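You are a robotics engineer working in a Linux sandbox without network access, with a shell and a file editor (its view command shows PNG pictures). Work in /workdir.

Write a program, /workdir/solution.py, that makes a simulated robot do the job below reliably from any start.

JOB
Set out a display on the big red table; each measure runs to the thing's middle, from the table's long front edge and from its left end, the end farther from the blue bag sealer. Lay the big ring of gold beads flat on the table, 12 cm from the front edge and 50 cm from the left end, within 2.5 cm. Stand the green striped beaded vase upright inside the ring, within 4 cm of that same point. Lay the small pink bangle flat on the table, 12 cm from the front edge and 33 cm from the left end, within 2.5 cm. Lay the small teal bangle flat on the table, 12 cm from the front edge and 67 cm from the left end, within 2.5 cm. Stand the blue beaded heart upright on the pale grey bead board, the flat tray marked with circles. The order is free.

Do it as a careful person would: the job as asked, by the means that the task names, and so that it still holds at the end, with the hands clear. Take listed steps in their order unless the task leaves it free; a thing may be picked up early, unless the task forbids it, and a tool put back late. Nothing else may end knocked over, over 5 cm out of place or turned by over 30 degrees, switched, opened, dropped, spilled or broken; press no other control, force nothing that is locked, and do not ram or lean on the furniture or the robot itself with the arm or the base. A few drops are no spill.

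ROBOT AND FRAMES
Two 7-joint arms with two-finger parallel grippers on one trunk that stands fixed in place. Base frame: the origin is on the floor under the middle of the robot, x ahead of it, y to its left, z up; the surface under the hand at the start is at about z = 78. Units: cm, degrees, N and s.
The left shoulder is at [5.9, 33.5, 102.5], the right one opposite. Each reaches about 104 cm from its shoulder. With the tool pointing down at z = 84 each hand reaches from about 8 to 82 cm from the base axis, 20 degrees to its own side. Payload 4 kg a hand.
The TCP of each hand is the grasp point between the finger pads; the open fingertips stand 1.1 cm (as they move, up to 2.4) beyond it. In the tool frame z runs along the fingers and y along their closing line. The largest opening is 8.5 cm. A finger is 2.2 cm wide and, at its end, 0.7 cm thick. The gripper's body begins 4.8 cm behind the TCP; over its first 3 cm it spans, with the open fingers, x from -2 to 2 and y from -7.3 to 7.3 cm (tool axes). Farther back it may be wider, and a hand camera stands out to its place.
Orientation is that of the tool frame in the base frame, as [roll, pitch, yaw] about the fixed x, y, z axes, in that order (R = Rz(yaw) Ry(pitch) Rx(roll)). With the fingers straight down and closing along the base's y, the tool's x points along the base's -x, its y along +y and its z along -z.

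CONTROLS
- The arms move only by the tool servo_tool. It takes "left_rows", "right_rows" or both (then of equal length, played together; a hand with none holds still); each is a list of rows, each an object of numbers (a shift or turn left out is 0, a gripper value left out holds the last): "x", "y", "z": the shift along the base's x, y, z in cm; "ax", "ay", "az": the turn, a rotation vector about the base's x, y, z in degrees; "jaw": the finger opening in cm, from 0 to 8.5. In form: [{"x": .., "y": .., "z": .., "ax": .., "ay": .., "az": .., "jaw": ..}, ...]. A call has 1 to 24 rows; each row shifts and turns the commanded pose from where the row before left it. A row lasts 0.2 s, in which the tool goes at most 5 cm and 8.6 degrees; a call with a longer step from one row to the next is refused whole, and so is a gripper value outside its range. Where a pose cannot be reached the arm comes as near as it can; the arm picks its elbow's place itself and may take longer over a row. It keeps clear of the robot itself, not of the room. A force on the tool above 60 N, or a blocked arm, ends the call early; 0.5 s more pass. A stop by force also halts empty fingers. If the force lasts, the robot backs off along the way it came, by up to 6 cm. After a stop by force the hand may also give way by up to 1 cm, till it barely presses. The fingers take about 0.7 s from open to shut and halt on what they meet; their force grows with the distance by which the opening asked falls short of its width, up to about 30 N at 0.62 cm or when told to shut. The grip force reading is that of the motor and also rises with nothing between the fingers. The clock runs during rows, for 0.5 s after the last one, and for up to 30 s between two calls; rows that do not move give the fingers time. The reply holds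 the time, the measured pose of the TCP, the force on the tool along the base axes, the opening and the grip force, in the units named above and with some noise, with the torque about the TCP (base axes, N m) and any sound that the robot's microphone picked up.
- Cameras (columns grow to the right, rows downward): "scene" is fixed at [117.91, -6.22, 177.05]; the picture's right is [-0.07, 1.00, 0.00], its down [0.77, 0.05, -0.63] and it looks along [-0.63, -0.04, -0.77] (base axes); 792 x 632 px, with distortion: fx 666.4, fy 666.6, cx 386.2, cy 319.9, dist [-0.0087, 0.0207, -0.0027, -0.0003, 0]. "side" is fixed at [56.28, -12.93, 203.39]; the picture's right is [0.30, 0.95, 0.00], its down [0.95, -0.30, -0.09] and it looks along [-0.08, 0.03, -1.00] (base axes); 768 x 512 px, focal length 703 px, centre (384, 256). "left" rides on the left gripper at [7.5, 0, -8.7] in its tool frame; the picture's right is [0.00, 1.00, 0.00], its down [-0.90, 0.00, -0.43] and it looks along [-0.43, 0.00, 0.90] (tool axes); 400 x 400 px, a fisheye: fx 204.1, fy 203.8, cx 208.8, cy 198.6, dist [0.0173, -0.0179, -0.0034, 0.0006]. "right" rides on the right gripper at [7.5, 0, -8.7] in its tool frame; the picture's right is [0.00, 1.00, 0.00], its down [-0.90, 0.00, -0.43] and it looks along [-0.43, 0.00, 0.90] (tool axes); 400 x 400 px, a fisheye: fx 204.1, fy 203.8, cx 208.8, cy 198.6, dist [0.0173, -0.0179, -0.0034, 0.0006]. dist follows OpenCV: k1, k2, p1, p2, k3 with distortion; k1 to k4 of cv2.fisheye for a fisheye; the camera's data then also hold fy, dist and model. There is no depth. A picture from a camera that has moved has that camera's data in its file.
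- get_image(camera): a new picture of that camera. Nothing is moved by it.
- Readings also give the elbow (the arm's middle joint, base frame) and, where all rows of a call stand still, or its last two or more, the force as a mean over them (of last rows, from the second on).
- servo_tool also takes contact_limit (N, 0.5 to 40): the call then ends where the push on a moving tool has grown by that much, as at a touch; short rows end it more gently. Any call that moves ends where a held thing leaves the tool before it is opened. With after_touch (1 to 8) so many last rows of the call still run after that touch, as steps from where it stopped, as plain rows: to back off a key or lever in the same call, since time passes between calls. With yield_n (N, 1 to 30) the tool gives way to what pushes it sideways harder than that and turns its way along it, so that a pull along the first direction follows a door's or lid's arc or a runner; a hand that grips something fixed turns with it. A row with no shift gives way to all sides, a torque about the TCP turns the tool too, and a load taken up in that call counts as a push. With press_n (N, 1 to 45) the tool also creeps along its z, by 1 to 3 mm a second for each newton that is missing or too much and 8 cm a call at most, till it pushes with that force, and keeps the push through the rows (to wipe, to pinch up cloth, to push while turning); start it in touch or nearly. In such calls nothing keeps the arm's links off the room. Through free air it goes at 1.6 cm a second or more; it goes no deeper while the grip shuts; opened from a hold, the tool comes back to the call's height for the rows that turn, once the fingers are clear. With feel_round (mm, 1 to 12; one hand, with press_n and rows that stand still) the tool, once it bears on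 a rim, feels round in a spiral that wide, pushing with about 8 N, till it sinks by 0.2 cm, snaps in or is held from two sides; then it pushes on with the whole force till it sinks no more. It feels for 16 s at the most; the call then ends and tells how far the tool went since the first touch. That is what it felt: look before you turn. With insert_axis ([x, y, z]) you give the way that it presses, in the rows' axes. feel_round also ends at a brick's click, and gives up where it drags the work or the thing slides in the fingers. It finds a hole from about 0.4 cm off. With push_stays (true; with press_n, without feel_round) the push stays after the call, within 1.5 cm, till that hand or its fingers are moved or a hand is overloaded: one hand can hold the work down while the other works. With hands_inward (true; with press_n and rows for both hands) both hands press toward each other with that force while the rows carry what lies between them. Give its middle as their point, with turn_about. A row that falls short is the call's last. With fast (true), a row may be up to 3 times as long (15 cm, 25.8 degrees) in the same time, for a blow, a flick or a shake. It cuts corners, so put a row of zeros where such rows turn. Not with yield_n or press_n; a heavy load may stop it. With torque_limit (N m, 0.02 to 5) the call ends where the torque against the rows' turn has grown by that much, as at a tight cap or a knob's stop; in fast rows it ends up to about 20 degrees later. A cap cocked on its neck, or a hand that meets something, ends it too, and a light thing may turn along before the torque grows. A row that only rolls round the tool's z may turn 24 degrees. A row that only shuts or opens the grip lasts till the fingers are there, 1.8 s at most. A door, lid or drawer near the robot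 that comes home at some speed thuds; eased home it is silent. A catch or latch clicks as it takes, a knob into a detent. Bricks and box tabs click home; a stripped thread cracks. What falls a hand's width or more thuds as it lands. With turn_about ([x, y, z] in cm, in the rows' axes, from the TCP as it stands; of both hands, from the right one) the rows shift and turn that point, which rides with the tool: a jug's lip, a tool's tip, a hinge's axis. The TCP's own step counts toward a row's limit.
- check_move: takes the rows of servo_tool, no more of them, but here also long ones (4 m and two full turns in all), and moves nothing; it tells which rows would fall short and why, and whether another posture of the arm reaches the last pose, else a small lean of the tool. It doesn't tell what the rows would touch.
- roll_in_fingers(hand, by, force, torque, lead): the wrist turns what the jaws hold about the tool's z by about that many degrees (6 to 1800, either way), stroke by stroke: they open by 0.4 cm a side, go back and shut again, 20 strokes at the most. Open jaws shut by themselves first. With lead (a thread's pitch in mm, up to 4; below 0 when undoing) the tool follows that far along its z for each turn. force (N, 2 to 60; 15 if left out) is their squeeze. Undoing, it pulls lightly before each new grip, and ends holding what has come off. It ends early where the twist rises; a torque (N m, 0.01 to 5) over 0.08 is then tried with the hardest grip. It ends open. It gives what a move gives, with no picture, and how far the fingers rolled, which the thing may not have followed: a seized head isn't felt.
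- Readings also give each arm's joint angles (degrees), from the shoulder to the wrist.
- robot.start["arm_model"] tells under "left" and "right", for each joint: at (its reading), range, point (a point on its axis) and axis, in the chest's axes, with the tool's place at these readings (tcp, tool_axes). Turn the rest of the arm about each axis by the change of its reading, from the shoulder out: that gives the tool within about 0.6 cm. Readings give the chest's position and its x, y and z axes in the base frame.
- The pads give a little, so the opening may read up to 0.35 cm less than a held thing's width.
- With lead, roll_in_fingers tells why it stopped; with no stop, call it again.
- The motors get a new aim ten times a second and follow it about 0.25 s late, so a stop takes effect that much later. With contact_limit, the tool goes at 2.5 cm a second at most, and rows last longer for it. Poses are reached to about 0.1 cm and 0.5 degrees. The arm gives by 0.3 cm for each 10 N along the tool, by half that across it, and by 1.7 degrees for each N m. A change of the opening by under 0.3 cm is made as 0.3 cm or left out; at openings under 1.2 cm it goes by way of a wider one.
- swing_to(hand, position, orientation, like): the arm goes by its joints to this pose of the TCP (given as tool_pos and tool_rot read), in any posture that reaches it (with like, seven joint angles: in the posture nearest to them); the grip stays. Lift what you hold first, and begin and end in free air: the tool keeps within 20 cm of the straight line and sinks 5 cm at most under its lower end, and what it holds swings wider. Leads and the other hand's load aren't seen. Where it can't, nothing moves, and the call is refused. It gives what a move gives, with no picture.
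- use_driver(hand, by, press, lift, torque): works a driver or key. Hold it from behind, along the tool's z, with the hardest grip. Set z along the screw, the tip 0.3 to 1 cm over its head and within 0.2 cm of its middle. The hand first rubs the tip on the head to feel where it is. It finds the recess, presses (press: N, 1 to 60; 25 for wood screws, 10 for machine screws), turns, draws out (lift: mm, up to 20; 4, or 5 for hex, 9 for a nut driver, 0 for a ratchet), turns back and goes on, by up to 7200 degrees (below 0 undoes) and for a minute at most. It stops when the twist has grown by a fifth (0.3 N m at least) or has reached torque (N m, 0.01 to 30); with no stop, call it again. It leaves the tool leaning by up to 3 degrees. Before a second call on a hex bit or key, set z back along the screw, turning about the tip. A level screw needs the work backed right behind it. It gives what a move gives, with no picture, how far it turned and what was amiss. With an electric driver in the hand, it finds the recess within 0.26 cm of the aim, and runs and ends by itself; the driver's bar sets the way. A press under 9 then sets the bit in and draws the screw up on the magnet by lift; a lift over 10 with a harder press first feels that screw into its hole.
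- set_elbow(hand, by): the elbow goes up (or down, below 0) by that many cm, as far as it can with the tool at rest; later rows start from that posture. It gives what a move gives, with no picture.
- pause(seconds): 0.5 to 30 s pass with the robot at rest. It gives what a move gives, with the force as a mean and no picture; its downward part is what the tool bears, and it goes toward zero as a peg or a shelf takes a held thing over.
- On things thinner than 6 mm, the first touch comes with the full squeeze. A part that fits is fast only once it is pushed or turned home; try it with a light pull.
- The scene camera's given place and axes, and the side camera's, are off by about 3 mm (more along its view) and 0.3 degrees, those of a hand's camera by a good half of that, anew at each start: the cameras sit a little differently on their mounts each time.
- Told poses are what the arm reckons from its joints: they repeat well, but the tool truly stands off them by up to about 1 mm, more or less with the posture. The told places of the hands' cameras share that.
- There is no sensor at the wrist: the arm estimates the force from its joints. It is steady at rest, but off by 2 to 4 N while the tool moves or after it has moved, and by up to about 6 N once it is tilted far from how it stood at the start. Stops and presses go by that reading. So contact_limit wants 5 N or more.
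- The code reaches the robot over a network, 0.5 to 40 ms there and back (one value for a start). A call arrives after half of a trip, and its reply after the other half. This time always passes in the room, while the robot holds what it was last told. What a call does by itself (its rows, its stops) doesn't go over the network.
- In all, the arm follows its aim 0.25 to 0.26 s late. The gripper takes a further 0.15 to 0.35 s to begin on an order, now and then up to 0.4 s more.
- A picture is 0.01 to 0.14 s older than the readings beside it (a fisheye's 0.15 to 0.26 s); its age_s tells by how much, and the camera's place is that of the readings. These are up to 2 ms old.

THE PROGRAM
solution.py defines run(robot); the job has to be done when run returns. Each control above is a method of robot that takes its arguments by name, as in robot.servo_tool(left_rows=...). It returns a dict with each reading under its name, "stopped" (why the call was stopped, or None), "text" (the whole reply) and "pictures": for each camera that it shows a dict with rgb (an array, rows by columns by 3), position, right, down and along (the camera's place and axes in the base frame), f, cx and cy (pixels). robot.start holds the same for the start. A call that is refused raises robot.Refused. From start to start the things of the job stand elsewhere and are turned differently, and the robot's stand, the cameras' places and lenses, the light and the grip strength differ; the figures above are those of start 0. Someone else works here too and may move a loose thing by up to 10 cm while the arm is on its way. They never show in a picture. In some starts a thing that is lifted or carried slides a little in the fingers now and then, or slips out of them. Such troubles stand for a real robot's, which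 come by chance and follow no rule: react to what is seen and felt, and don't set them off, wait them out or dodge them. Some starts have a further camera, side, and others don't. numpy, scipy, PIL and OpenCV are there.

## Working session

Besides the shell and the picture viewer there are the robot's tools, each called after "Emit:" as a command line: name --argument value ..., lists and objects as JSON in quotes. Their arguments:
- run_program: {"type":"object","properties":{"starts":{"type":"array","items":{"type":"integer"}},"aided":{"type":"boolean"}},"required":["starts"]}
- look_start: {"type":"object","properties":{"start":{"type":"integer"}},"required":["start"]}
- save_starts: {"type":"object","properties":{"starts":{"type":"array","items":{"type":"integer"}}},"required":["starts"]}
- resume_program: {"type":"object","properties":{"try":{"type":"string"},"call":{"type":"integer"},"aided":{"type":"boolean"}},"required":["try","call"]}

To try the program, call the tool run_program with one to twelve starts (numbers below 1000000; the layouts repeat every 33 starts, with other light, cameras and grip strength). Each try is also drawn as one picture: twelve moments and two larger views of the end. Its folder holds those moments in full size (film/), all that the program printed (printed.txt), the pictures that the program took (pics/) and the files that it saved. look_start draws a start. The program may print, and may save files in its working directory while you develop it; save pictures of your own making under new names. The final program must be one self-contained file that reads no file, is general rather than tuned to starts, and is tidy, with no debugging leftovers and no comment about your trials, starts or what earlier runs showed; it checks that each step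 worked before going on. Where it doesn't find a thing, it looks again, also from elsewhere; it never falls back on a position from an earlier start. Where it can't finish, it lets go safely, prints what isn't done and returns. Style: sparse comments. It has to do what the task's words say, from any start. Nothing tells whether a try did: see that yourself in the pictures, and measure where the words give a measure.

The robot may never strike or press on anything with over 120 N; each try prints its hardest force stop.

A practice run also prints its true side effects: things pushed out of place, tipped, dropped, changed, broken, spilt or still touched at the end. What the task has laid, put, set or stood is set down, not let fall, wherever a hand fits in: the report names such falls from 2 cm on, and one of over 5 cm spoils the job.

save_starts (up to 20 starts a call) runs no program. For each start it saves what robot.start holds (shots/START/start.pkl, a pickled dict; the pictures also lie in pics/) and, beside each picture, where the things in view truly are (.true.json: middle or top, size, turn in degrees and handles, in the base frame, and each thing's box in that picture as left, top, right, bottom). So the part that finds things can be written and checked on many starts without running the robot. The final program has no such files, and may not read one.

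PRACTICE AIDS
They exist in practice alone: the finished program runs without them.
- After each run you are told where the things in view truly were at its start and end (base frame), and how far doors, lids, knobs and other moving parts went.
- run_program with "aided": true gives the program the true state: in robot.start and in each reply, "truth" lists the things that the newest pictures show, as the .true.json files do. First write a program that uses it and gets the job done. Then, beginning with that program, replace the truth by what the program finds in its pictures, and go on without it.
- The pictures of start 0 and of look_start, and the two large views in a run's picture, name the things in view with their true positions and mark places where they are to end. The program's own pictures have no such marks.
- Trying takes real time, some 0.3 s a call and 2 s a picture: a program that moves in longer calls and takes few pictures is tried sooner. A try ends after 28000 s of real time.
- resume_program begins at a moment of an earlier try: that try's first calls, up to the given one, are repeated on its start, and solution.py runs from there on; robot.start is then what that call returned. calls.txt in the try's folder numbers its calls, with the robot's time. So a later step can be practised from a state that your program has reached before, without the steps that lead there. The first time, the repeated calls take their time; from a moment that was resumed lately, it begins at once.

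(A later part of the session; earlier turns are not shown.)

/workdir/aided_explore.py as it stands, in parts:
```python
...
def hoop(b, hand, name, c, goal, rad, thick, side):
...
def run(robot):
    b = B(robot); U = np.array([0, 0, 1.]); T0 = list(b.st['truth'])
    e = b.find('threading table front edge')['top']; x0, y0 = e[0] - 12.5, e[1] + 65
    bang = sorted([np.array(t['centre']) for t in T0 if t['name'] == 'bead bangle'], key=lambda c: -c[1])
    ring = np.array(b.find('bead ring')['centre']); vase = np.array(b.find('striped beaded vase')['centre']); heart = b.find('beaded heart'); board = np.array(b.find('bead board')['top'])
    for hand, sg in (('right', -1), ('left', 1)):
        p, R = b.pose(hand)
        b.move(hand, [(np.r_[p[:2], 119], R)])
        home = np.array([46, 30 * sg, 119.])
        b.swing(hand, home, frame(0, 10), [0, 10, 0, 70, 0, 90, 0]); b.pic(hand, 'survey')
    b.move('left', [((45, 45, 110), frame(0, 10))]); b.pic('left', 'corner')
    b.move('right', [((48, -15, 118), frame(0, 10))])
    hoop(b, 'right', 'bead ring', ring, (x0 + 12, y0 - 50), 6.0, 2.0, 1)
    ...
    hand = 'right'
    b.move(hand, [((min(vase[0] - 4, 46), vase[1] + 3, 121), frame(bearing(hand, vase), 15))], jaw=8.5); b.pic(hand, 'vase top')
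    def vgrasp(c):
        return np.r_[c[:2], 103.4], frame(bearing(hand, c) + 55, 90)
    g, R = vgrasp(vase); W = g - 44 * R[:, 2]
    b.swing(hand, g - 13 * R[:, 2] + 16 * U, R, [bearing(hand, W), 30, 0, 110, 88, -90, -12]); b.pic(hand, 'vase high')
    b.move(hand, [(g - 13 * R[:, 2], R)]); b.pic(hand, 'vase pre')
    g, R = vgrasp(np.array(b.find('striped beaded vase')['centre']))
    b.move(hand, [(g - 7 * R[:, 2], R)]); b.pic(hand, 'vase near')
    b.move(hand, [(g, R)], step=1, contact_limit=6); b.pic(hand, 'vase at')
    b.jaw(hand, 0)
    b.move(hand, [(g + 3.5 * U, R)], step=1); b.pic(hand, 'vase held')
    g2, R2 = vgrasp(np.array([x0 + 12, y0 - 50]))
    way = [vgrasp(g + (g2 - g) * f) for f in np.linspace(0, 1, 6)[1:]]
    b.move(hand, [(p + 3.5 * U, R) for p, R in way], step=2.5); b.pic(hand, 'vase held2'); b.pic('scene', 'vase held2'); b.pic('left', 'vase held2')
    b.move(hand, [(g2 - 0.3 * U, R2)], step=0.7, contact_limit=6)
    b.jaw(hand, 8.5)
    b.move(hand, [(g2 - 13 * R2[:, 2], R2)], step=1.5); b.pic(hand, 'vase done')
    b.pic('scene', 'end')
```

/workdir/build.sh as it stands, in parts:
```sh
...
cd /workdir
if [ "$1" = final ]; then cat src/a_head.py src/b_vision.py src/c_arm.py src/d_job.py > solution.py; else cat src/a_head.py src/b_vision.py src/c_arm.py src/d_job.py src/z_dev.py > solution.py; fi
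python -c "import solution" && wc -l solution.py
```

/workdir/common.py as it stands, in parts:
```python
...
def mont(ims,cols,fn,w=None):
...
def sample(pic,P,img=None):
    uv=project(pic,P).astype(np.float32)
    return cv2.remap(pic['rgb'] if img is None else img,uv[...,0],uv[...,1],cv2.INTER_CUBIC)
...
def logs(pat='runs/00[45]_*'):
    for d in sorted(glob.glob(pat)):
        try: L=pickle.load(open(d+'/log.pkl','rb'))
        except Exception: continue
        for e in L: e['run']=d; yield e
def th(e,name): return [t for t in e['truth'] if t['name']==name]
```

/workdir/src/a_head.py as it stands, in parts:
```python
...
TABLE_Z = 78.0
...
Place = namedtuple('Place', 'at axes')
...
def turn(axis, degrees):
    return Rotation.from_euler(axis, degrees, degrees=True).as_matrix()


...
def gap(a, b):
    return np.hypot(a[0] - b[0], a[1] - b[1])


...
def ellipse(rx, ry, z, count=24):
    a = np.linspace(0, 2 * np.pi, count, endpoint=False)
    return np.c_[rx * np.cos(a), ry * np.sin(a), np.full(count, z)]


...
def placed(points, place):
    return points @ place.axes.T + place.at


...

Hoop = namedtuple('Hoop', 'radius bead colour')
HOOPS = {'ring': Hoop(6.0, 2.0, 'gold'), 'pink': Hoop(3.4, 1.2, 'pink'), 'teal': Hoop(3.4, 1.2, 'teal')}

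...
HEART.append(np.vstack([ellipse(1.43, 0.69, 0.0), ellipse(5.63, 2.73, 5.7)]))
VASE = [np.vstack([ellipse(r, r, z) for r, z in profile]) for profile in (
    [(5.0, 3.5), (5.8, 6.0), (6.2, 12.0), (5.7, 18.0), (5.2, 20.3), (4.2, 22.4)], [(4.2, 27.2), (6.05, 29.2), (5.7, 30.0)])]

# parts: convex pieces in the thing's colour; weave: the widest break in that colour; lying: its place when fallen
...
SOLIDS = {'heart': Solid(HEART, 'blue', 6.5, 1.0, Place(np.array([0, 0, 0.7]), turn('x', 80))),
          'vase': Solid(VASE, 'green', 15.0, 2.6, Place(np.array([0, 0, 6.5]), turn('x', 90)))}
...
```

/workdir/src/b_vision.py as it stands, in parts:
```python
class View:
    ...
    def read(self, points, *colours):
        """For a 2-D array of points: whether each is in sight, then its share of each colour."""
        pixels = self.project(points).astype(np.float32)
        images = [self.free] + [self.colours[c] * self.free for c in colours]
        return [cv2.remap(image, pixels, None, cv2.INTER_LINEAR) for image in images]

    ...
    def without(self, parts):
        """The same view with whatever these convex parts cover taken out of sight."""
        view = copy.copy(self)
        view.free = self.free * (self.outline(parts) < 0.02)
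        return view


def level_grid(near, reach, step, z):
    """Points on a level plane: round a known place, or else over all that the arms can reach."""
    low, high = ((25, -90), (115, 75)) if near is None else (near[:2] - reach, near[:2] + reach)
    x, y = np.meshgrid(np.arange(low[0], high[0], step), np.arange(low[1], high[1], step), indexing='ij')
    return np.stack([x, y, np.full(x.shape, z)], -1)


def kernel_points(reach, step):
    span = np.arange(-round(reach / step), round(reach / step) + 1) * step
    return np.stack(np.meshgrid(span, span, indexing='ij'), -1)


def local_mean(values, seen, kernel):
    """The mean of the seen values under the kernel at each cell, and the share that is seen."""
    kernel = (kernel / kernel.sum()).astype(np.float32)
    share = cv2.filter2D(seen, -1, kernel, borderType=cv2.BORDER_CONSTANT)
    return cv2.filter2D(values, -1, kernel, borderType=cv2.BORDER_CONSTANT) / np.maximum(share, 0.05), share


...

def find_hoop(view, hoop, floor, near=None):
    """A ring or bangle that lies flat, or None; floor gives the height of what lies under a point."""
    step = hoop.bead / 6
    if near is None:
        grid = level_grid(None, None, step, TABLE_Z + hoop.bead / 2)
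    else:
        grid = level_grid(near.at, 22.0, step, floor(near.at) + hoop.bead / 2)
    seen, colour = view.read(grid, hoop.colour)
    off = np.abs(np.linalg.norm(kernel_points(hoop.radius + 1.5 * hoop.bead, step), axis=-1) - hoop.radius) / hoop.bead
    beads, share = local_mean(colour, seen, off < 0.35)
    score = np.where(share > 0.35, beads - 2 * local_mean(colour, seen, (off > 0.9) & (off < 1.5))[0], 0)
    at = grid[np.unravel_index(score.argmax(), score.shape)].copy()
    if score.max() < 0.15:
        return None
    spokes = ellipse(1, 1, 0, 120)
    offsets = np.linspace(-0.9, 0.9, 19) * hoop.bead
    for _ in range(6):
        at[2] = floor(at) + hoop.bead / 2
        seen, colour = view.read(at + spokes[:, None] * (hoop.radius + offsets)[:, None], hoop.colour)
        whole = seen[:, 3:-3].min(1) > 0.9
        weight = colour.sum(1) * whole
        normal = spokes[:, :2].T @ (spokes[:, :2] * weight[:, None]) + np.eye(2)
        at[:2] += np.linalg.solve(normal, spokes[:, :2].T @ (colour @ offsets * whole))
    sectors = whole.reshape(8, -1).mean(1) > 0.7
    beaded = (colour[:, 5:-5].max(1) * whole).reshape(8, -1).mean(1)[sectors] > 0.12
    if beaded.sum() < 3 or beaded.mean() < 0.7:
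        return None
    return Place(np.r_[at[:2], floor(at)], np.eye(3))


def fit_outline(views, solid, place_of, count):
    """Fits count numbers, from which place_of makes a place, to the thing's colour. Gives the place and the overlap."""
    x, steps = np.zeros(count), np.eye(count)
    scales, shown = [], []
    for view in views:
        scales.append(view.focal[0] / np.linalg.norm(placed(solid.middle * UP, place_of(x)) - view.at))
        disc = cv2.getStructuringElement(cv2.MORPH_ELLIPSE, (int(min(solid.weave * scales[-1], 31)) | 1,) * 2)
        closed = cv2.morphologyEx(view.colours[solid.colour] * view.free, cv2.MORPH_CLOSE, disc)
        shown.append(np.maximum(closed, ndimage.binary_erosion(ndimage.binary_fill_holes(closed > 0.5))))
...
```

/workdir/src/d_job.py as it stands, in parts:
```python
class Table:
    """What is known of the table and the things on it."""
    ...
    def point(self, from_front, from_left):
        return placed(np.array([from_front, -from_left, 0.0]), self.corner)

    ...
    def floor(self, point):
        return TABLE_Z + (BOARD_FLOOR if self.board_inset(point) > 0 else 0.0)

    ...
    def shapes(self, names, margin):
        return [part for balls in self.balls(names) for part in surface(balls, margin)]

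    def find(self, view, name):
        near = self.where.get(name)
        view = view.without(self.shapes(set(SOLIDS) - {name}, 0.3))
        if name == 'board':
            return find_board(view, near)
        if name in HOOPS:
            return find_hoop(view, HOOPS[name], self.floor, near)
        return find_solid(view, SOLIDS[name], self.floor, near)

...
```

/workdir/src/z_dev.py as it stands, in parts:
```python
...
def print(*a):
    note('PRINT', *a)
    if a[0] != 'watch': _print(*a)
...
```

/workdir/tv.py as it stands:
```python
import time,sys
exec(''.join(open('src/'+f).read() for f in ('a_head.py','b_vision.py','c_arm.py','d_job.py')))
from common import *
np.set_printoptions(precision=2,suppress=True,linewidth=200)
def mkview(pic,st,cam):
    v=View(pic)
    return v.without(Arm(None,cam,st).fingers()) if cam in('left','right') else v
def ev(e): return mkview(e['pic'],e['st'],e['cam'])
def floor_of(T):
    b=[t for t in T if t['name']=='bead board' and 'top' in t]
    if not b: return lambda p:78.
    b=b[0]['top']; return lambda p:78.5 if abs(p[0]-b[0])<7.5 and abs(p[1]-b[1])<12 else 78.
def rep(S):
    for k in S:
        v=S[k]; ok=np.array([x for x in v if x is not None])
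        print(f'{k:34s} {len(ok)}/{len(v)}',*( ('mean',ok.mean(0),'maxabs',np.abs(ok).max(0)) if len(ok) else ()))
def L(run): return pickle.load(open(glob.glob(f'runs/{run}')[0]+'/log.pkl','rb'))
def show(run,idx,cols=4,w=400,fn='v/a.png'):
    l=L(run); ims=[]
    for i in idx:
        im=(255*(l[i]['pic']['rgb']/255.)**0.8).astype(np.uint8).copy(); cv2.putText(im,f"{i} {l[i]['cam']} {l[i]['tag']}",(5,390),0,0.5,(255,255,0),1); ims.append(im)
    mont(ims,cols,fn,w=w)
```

View /workdir/v/a.png

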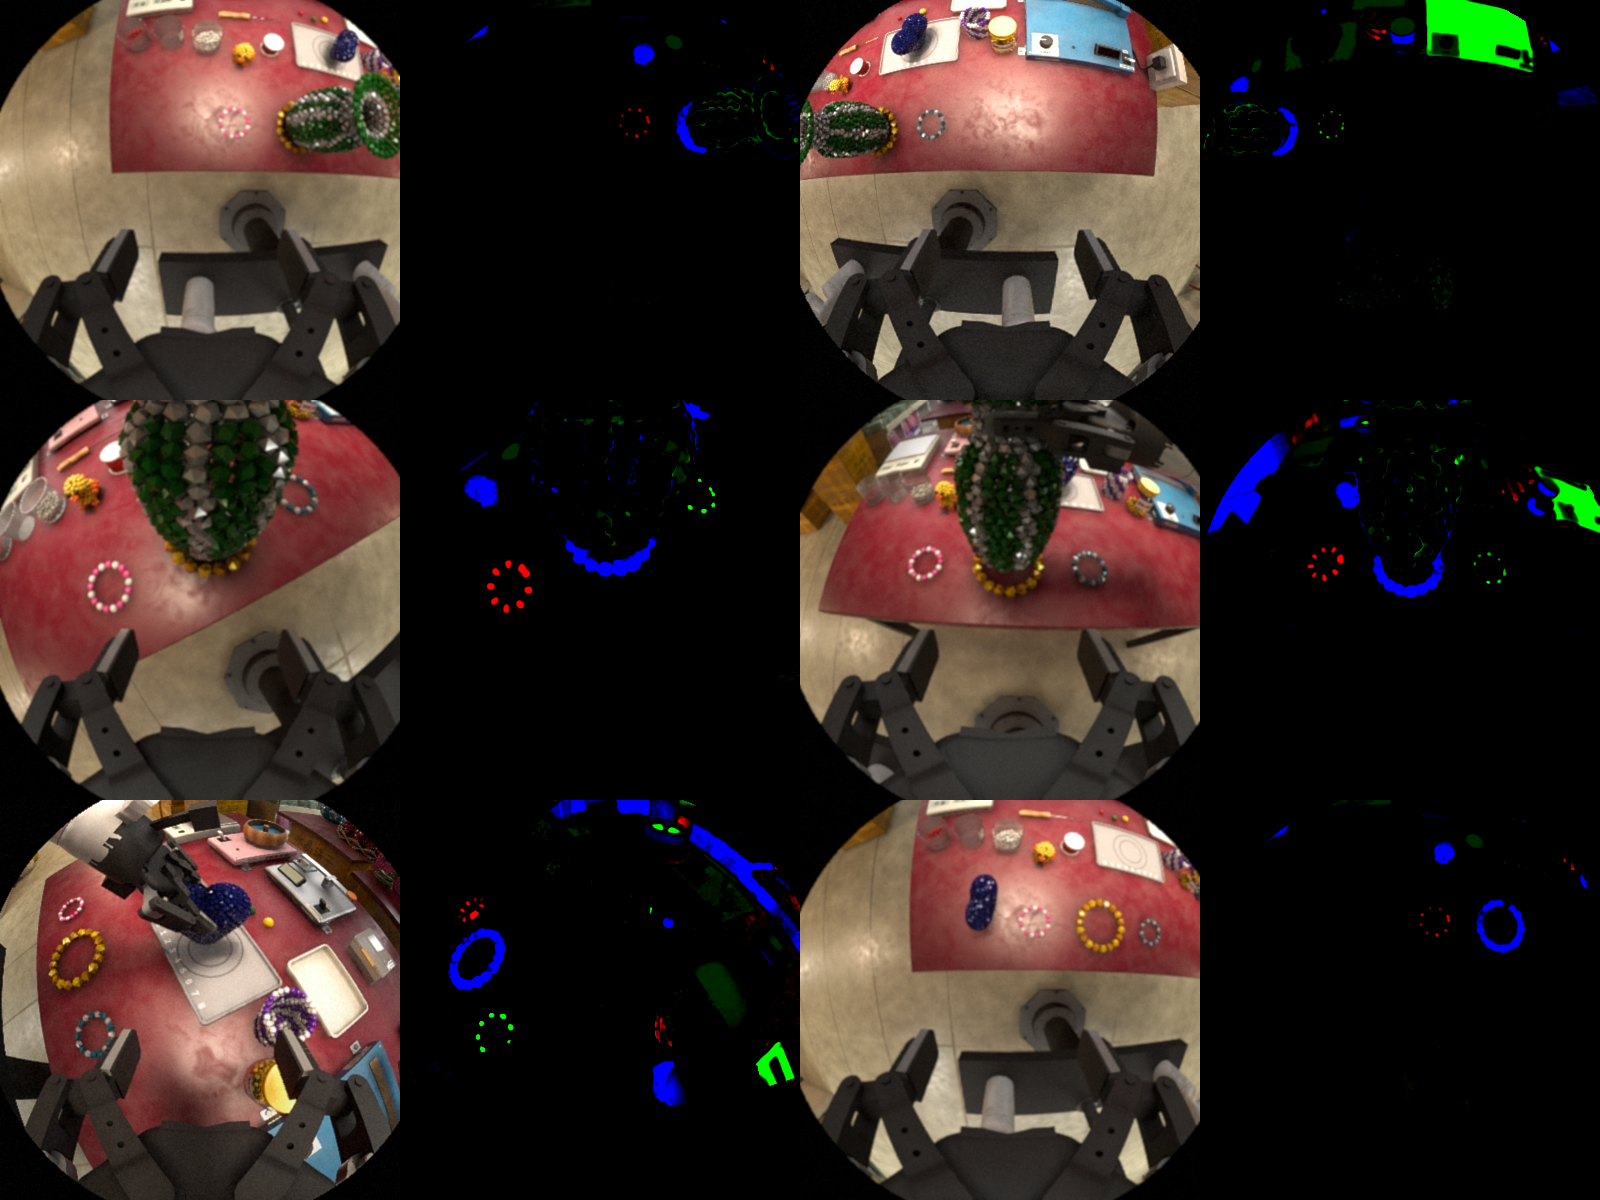

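```bash
cd /workdir && python - <<'E'
s=open('src/b_vision.py').read()
a=s.index('def find_hoop'); b=s.index('def fit_outline')
s=s[:a]+'''def fit_hoop(view, hoop, floor, start):
    """Centres a circle on the hoop's beads. Gives None unless beads show all along the part that is in sight."""
    at, spokes = start.copy(), ellipse(1, 1, 0, 120)
    offsets = np.linspace(-0.9, 0.9, 19) * hoop.bead
    for _ in range(6):
        at[2] = floor(at) + hoop.bead / 2
        seen, colour = view.read(at + spokes[:, None] * (hoop.radius + offsets)[:, None], hoop.colour)
        whole = seen[:, 4:-4].min(1) > 0.9
        weight = colour.sum(1) * whole
        normal = spokes[:, :2].T @ (spokes[:, :2] * weight[:, None]) + np.eye(2)
        at[:2] += np.linalg.solve(normal, spokes[:, :2].T @ (colour @ offsets * whole))
    sectors = whole.reshape(8, -1).mean(1) > 0.6
    beads, beside = ((colour[:, band].max(1) * whole).reshape(8, -1).mean(1)[sectors] for band in (np.s_[6:-6], [0, -1]))
    if sectors.sum() < (2 if hoop.radius > 5 else 3) or (beads > 0.03 + 1.5 * beside).mean() < 0.74:
        return None
    return Place(np.r_[at[:2], floor(at)], np.eye(3))


def find_hoop(view, hoop, floor, near=None):
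    """A ring or bangle that lies flat, or None; floor gives the height of what lies under a point."""
    step = hoop.bead / 6
    if near is None:
        grid = level_grid(None, None, step, TABLE_Z + hoop.bead / 2)
    else:
        grid = level_grid(near.at, 22.0, step, floor(near.at) + hoop.bead / 2)
    seen, colour = view.read(grid, hoop.colour)
    off = np.abs(np.linalg.norm(kernel_points(hoop.radius + 1.5 * hoop.bead, step), axis=-1) - hoop.radius) / hoop.bead
    beads, share = local_mean(colour, seen, off < 0.35)
    score = np.where(share > 0.35, beads - 2 * local_mean(colour, seen, (off > 0.9) & (off < 1.5))[0], 0)
    starts = [grid[np.unravel_index(score.argmax(), score.shape)]] if score.max() > hoop.faintest else []
    starts += [] if near is None else [near.at]
    return next(filter(None, (fit_hoop(view, hoop, floor, start) for start in starts)), None)


'''+s[b:]
open('src/b_vision.py','w').write(s)
s=open('src/a_head.py').read()
s=s.replace("""Hoop = namedtuple('Hoop', 'radius bead colour')
HOOPS = {'ring': Hoop(6.0, 2.0, 'gold'), 'pink': Hoop(3.4, 1.2, 'pink'), 'teal': Hoop(3.4, 1.2, 'teal')}""","""Hoop = namedtuple('Hoop', 'radius bead colour faintest')
HOOPS = {'ring': Hoop(6.0, 2.0, 'gold', 0.35), 'pink': Hoop(3.4, 1.2, 'pink', 0.06), 'teal': Hoop(3.4, 1.2, 'teal', 0.06)}""")
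s=s.replace("""VASE = [np.vstack([ellipse(r, r, z) for r, z in profile]) for profile in (
    [(5.0, 3.5), (5.8, 6.0), (6.2, 12.0), (5.7, 18.0), (5.2, 20.3), (4.2, 22.4)], [(4.2, 27.2), (6.05, 29.2), (5.7, 30.0)])]""","""VASE = [np.vstack([ellipse(r, r, z) for r, z in profile]) for profile in (
    [(5.0, 3.5), (5.8, 6.0), (6.2, 12.0), (5.7, 18.0), (5.2, 20.3), (4.2, 22.4)],
    [(4.2, 27.2), (6.05, 29.2), (5.7, 30.0)])]""")
open('src/a_head.py','w').write(s)
s=open('src/d_job.py').read()
s=s.replace("""        view = view.without(self.shapes(set(SOLIDS) - {name}, 0.3))
""","""        view = view.without([placed(np.vstack(solid.parts), self.where[other])
                             for other, solid in SOLIDS.items() if other != name and other in self.where])
""")
open('src/d_job.py','w').write(s)
E
cat > t10.py <<'E'
from tv import *
from collections import defaultdict
S=defaultdict(list); bad=[]
for e in logs():
    if e['cam'] not in('left','right') or e['tag'] in ('vase at','vase held','vase near'): continue
    v=ev(e); T=Table(); fl=floor_of(e['truth']); T.floor=fl
    for k,n in (('heart','beaded heart'),('vase','striped beaded vase')):
        for t in th(e,n): T.where[k]=Place(np.array(t['centre'])-(0,0,5.45 if k=='heart' else 15.35),turn('z',t['yaw']))
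    bs=sorted([np.array(t['centre']) for t in th(e,'bead bangle')],key=lambda c:-c[1]); rg=[np.array(t['centre']) for t in th(e,'bead ring')]
    tr={'ring':rg[0] if rg else None}
    if len(bs)==2: tr.update(pink=bs[0],teal=bs[1])
    for k,c in tr.items():
        if c is None or c[2]>79.4: continue
        seen=v.read(placed(ellipse(HOOPS[k].radius,HOOPS[k].radius,0),Place(c,np.eye(3)))[None])[0].mean()
        for near in (False,True):
            T.where.pop(k,None)
            if near: T.where[k]=Place(c+(0.5,-0.5,0),np.eye(3))
            p=T.find(v,k); d=np.linalg.norm(c-v.at)
            if p is not None and gap(p.at,c)>1.5: bad.append((e['run'][5:],e['tag'],k,near,p.at-c,round(d),round(seen,1)))
            elif seen>0.6: S[f"{k} {'near' if near else 'any'} {int(d//15)*15}"].append(None if p is None else (p.at-c)[:2])
rep(dict(sorted(S.items()))); print(len(bad)); [print(b) for b in bad[:25]]
E
time python t10.py
```

```text
pink any 0                         12/12 mean [ 0.08 -0.03] maxabs [0.27 0.17]
pink any 105                       0/4
pink any 15                        37/39 mean [ 0.12 -0.02] maxabs [0.43 0.32]
pink any 30                        40/57 mean [0.22 0.01] maxabs [0.7  0.49]
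pink any 45                        22/37 mean [0.25 0.02] maxabs [0.66 0.52]
pink any 60                        23/26 mean [0.15 0.06] maxabs [0.56 0.39]
pink any 75                        2/6 mean [ 0.53 -0.68] maxabs [0.57 0.71]
pink any 90                        0/15
pink near 0                        12/12 mean [ 0.08 -0.03] maxabs [0.27 0.17]
pink near 105                      0/4
pink near 15                       37/39 mean [ 0.12 -0.02] maxabs [0.43 0.32]
pink near 30                       41/57 mean [0.22 0.01] maxabs [0.7  0.49]
pink near 45                       22/38 mean [0.25 0.02] maxabs [0.66 0.52]
pink near 60                       25/26 mean [0.17 0.07] maxabs [0.59 0.39]
pink near 75                       3/6 mean [ 0.45 -0.41] maxabs [0.57 0.71]
pink near 90                       0/16
ring any 0                         11/11 mean [-0.    0.04] maxabs [0.26 0.21]
ring any 15                        53/53 mean [0.01 0.04] maxabs [0.47 0.39]
ring any 30                        29/29 mean [ 0.12 -0.05] maxabs [0.76 0.41]
ring any 45                        37/37 mean [ 0.18 -0.02] maxabs [0.63 0.42]
ring any 60                        18/18 mean [0.24 0.03] maxabs [0.65 0.63]
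ring any 75                        13/17 mean [ 0.11 -0.01] maxabs [0.77 1.04]
ring any 90                        4/4 mean [0.06 0.17] maxabs [0.47 0.2 ]
ring near 0                        11/11 mean [-0.    0.04] maxabs [0.26 0.21]
ring near 15                       53/53 mean [0.01 0.04] maxabs [0.47 0.39]
ring near 30                       29/29 mean [ 0.12 -0.05] maxabs [0.76 0.4 ]
ring near 45                       37/37 mean [ 0.18 -0.02] maxabs [0.63 0.42]
ring near 60                       18/18 mean [0.24 0.03] maxabs [0.65 0.63]
ring near 75                       13/17 mean [ 0.11 -0.01] maxabs [0.77 1.04]
ring near 90                       4/4 mean [0.06 0.17] maxabs [0.47 0.2 ]
teal any 0                         11/11 mean [0.03 0.04] maxabs [0.3  0.26]
teal any 15                        58/58 mean [ 0.05 -0.01] maxabs [0.4  0.46]
teal any 30                        24/24 mean [0.25 0.09] maxabs [0.81 0.58]
teal any 45                        9/12 mean [0.06 0.07] maxabs [0.66 0.35]
teal any 60                        15/45 mean [0.23 0.07] maxabs [0.65 0.34]
teal any 75                        0/1
teal near 0                        11/11 mean [0.03 0.04] maxabs [0.3  0.26]
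teal near 15                       58/58 mean [ 0.05 -0.01] maxabs [0.4  0.46]
teal near 30                       24/24 mean [0.25 0.09] maxabs [0.81 0.58]
teal near 45                       11/13 mean [0.11 0.02] maxabs [0.66 0.35]
teal near 60                       18/47 mean [0.21 0.09] maxabs [0.65 0.6 ]
teal near 75                       0/1
31
('004_start3', 'vase top', 'teal', False, array([ 60.01, -42.65,  -0.6 ]), 68, np.float32(1.0))
('005_start0', 'bead ring high', 'pink', False, array([  2.23, -21.78,  -1.1 ]), 40, np.float32(0.0))
('005_start0', 'bead ring high', 'pink', True, array([  2.23, -21.78,  -1.1 ]), 40, np.float32(0.0))
('005_start0', 'heart hover', 'ring', False, array([17.51,  7.6 , -1.  ]), 42, np.float32(0.0))
('005_start0', 'heart held2', 'pink', False, array([ 44.91, -30.47,  -0.6 ]), 44, np.float32(0.0))
('005_start0', 'heart down', 'pink', False, array([ 10.22, -48.12,  -0.6 ]), 42, np.float32(0.0))
('005_start0', 'vase top', 'teal', False, array([ 60.32, -54.69,  -0.6 ]), 57, np.float32(1.0))
('005_start0', 'vase high', 'pink', False, array([ 11.34, -28.05,  -0.6 ]), 90, np.float32(0.6))
('005_start0', 'vase pre', 'teal', False, array([ 24.01, -18.41,  -0.6 ]), 53, np.float32(0.0))
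('005_start1', 'survey', 'pink', True, array([  3.73, -21.98,  -1.1 ]), 65, np.float32(1.0))
('005_start1', 'bead ring at', 'pink', False, array([-26.12, -43.02,  -1.1 ]), 29, np.float32(0.0))
('005_start1', 'bead bangle hover', 'pink', False, array([ 6.44,  1.84, -0.6 ]), 45, np.float32(0.2))
('005_start1', 'bead bangle hover', 'pink', True, array([ 6.41,  1.87, -0.6 ]), 45, np.float32(0.2))
('005_start1', 'bead bangle held', 'pink', False, array([ 11.8 , -12.34,  -0.6 ]), 43, np.float32(0.0))
('005_start1', 'bead bangle held', 'pink', True, array([ 11.8 , -12.34,  -0.6 ]), 43, np.float32(0.0))
('005_start1', 'heart done', 'pink', False, array([ 49.57, -57.98,  -0.6 ]), 42, np.float32(0.0))
('005_start1', 'vase done', 'pink', False, array([ 50.2 , -13.66,  -0.6 ]), 50, np.float32(1.0))
('005_start10', 'vase pre', 'ring', False, array([ 0.76,  1.76, -1.  ]), 77, np.float32(1.0))
('005_start10', 'vase pre', 'ring', True, array([ 0.76,  1.76, -1.  ]), 77, np.float32(1.0))
('005_start16', 'heart at', 'pink', False, array([ 2.19, -6.26, -0.6 ]), 29, np.float32(0.9))
('005_start16', 'heart at', 'pink', True, array([ 2.19, -6.26, -0.6 ]), 29, np.float32(0.9))
('005_start16', 'vase top', 'teal', False, array([ 59.41, -42.66,  -0.6 ]), 66, np.float32(1.0))
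('005_start22', 'bead bangle held', 'pink', False, array([ 1.33, -5.26, -0.6 ]), 43, np.float32(0.3))
('005_start22', 'bead bangle held', 'pink', True, array([ 1.33, -5.26, -0.6 ]), 43, np.float32(0.3))
('005_start23', 'vase high', 'pink', False, array([ 27.84, -42.25,  -0.6 ]), 101, np.float32(1.0))
real	1m21.662s
user	1m20.698s
sys	0m2.952s
```

```bash
cd /workdir && cat > t11.py <<'E'
from tv import *
ims=[]
for e in logs():
    if e['cam'] not in('left','right') or e['tag'] in ('vase at','vase held','vase near'): continue
    bs=sorted([np.array(t['centre']) for t in th(e,'bead bangle')],key=lambda c:-c[1])
    if len(bs)<2 or bs[0][2]>79.4: continue
    c=bs[0]; v=ev(e); d=np.linalg.norm(c-v.at)
    if d>50 or v.read(placed(ellipse(3.4,3.4,0),Place(c,np.eye(3)))[None])[0].mean()<0.6: continue
    p=fit_hoop(v,HOOPS['pink'],floor_of(e['truth']),c)
    if p is None or gap(p.at,c)>1.5:
        g=level_grid(c,7,0.1,c[2]); a=sample(e['pic'],g); b=v.read(g,'pink')[1]
        rgb=cv2.GaussianBlur(e['pic']['rgb'].astype(np.float32),(0,0),0.7); log=np.log(rgb+3); red, blue = log[..., 0] - log[..., 1] - 0.12, log[..., 2] - log[..., 1] + 0.08
        x=sample(e['pic'],g,(blue-0.2*red).astype(np.float32)); r=sample(e['pic'],g,red.astype(np.float32))
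        ims+=[a[:140,:140],(b*255).astype(np.uint8)[:140,:140],np.clip(128+x*600,0,255).astype(np.uint8)[:140,:140]]; print(e['run'][5:],e['tag'],round(d),'bg %.2f top %.2f red %.2f'%(np.median(x),np.percentile(x,97),np.median(r)))
mont(ims[:96],12,'v/a.png')
E
python t11.py | head -30
```

```text
004_start3 vase held2 44 bg -0.28 top 0.00 red -0.10
004_start3 vase open 42 bg -1.02 top -0.01 red -1.15
005_start0 bead bangle high 49 bg -0.01 top 0.22 red 0.82
005_start0 bead bangle hover 44 bg 0.00 top 0.27 red 0.74
005_start0 vase held2 44 bg -0.17 top 0.07 red -0.06
005_start1 vase held2 44 bg -0.49 top 0.01 red -0.46
005_start10 bead bangle done 37 bg -0.04 top 0.25 red 0.85
005_start10 vase held2 44 bg -0.06 top 0.06 red 0.04
005_start16 bead bangle hover 45 bg -0.05 top 0.19 red 0.78
005_start16 heart at 29 bg -0.03 top 0.25 red 0.81
005_start16 vase held2 44 bg -1.04 top -0.07 red -1.22
005_start2 bead bangle hover 45 bg -0.04 top 0.18 red 0.58
005_start2 vase held2 44 bg -0.14 top 0.12 red -0.00
005_start22 bead bangle high 49 bg -0.01 top 0.20 red 0.74
005_start22 bead bangle hover 45 bg -0.02 top 0.24 red 0.74
005_start22 vase held2 44 bg -0.21 top 0.07 red -0.09
005_start23 heart held 32 bg -0.01 top 0.25 red 0.72
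005_start23 vase held2 44 bg -0.50 top 0.01 red -0.37
005_start5 vase held2 44 bg -0.87 top -0.02 red -1.03
005_start6 heart held2 22 bg 1.10 top 1.77 red -0.01
005_start6 heart down 20 bg 1.06 top 1.74 red -0.01
005_start9 vase held2 44 bg -0.09 top 0.07 red 0.01
```

View /workdir/v/a.png

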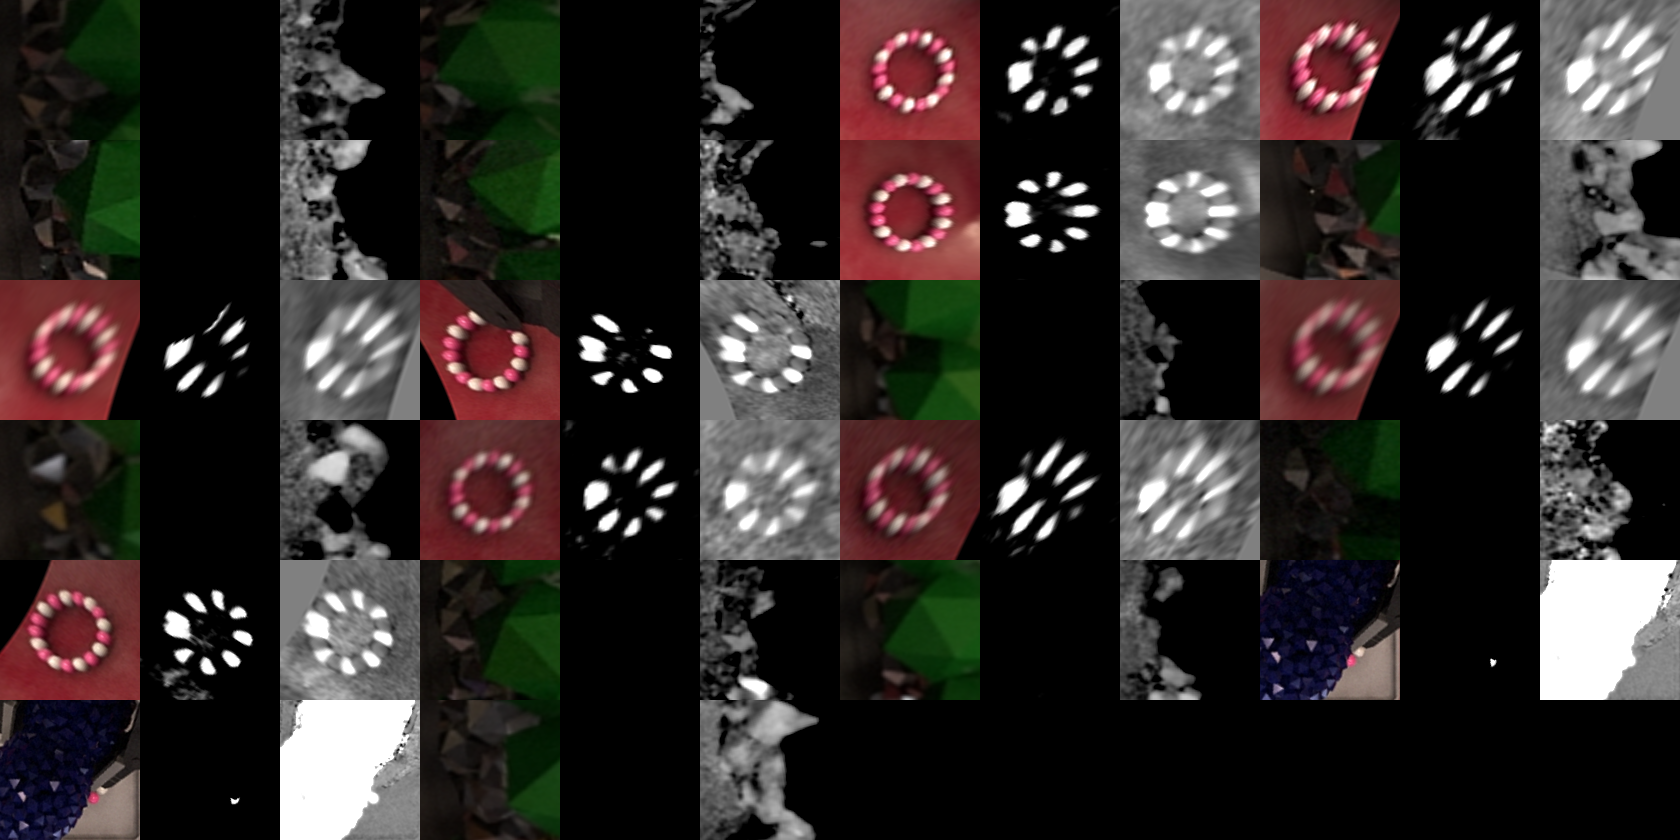

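```bash
cd /workdir && ls && cat build.sh && cat src/a_head.py
```

```text
aided_explore.py
build.sh
common.py
events.py
fitshape.py
kin.py
pics
runs
shots
solution.py
src
src_old
start0
t1.py
t10.py
t11.py
t2.py
t3.py
t4.py
t5.py
t6.py
t7.py
t8.py
t9.py
tv.py
v
#!/bin/bash
cd /workdir
if [ "$1" = final ]; then cat src/a_head.py src/b_vision.py src/c_arm.py src/d_job.py > solution.py; else cat src/a_head.py src/b_vision.py src/c_arm.py src/d_job.py src/z_dev.py > solution.py; fi
python -c "import solution" && wc -l solution.py
"""Sets out the bead display: ring, bangles, heart and vase, each looked at before and after it is moved.

Lengths are in cm and angles in degrees. A hand's pose is (x, y, z, heading, tilt): the tool leans
from straight down by tilt towards heading, with its camera on the upper side.
"""
import copy
import itertools
import warnings
from collections import Counter, namedtuple

import cv2
import numpy as np
from scipy import ndimage
from scipy.spatial import Delaunay, cKDTree
from scipy.spatial.transform import Rotation

TABLE_Z = 78.0
FROM_FRONT = 12.0
FROM_LEFT = {'ring': 50.0, 'pink': 33.0, 'teal': 67.0}
TASKS = {'ring': 'lay the gold ring', 'pink': 'lay the pink bangle', 'teal': 'lay the teal bangle',
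         'heart': 'stand the heart on the board', 'vase': 'stand the vase in the ring'}

SHOULDER = np.array([5.9, 33.5, 102.5])
UPPER_ARM, FOREARM, HAND = 42.1, 31.4, 31.0
CEILING = 121.0
OPEN = 8.5
FAST, STEADY, SLOW = 4.5, 2.2, 0.8  # cm a row
UP = np.array([0.0, 0.0, 1.0])

Place = namedtuple('Place', 'at axes')


class Trouble(Exception):
    """A step did not work; the job looks again and tries anew."""


def turn(axis, degrees):
    return Rotation.from_euler(axis, degrees, degrees=True).as_matrix()


def direction(heading):
    return np.array([np.cos(np.radians(heading)), np.sin(np.radians(heading)), 0.0])


def heading_of(vector):
    return np.degrees(np.arctan2(vector[1], vector[0]))


def wrap(angle):
    return (angle + 180) % 360 - 180


def gap(a, b):
    return np.hypot(a[0] - b[0], a[1] - b[1])


def ramp(values, low, high):
    return np.clip((values - low) / (high - low), 0, 1)


def ellipse(rx, ry, z, count=24):
    a = np.linspace(0, 2 * np.pi, count, endpoint=False)
    return np.c_[rx * np.cos(a), ry * np.sin(a), np.full(count, z)]


def box(xs, ys, zs):
    return np.array(list(itertools.product(xs, ys, zs)), float)


def placed(points, place):
    return points @ place.axes.T + place.at


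def within(place, frame):
    return Place((place.at - frame.at) @ frame.axes, frame.axes.T @ place.axes)


def upright(place):
    return place.axes[2, 2] > 0.9


def tool_axes(pose):
    """The tool's axes as columns, for one pose or for rows of poses."""
    h, t = np.radians(pose[..., 3]), np.radians(pose[..., 4])
    x = np.stack([np.cos(t) * np.cos(h), np.cos(t) * np.sin(h), np.sin(t)], -1)
    z = np.stack([np.sin(t) * np.cos(h), np.sin(t) * np.sin(h), -np.cos(t)], -1)
    return np.stack([x, np.cross(z, x), z], -1)


def tool_place(pose):
    return Place(pose[:3], tool_axes(pose))


def shifted(pose, shift):
    return pose + np.r_[shift, 0, 0]


def fingertip(opening):
    """How far the fingertips stand beyond the TCP; they swing on 5.7 cm links."""
    return np.sqrt(5.7 ** 2 - (opening / 2 - 0.6) ** 2) - 3.3


def ball_ring(radius, z, size, count):
    return np.c_[ellipse(radius, radius, z, count), np.full(count, size)]


def placed_balls(balls, place):
    return np.c_[placed(balls[:, :3], place), balls[:, 3]]


def surface(balls, margin=0.0):
    """Points on each of the balls, which are rows of (x, y, z, radius)."""
    return balls[:, None, :3] + (balls[:, None, 3:] + margin) * BALL[::3]


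BALL = np.vstack([ellipse(np.cos(e), np.cos(e), np.sin(e), 25) for e in np.radians(np.arange(-82.5, 90, 15))])
BOARD_HALF = np.array([12.0, 7.5])
BOARD_FLOOR, BOARD_RIM = 0.5, 1.2

Hoop = namedtuple('Hoop', 'radius bead colour faintest')
HOOPS = {'ring': Hoop(6.0, 2.0, 'gold', 0.35), 'pink': Hoop(3.4, 1.2, 'pink', 0.06), 'teal': Hoop(3.4, 1.2, 'teal', 0.06)}

HEART = [BALL * (3.46, 2.68, 3.33) + (side * 2.5, 0, 7.68) for side in (-1, 1)]
HEART.append(np.vstack([ellipse(1.43, 0.69, 0.0), ellipse(5.63, 2.73, 5.7)]))
VASE = [np.vstack([ellipse(r, r, z) for r, z in profile]) for profile in (
    [(5.0, 3.5), (5.8, 6.0), (6.2, 12.0), (5.7, 18.0), (5.2, 20.3), (4.2, 22.4)],
    [(4.2, 27.2), (6.05, 29.2), (5.7, 30.0)])]

# parts: convex pieces in the thing's colour; weave: the widest break in that colour; lying: its place when fallen
Solid = namedtuple('Solid', 'parts colour middle weave lying')
SOLIDS = {'heart': Solid(HEART, 'blue', 6.5, 1.0, Place(np.array([0, 0, 0.7]), turn('x', 80))),
          'vase': Solid(VASE, 'green', 15.0, 2.6, Place(np.array([0, 0, 6.5]), turn('x', 90)))}

# balls: its bulk; width: where it is gripped; jaw: the opening that clears it; lift: how high it is carried
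Body = namedtuple('Body', 'balls width jaw lift')
BODIES = {name: Body(ball_ring(hoop.radius, hoop.bead / 2, hoop.bead / 2, 16), hoop.bead, hoop.bead + 2.2, 3.0)
          for name, hoop in HOOPS.items()}
BODIES['heart'] = Body(np.array([(-2.5, 0, 7.6, 3.4), (2.5, 0, 7.6, 3.4), (0, 0, 4.4, 3.1), (0, 0, 1.6, 1.6)]), 5.3, OPEN, 2.5)
BODIES['vase'] = Body(np.vstack([ball_ring(2.1, 1.5, 1.5, 6), ball_ring(5.3, 29.2, 1.5, 12),
                                 [(0, 0, 7.5, 6.3), (0, 0, 12, 6.8), (0, 0, 17, 6.3), (0, 0, 24, 3.8)]]), 7.0, OPEN, 3.5)
```

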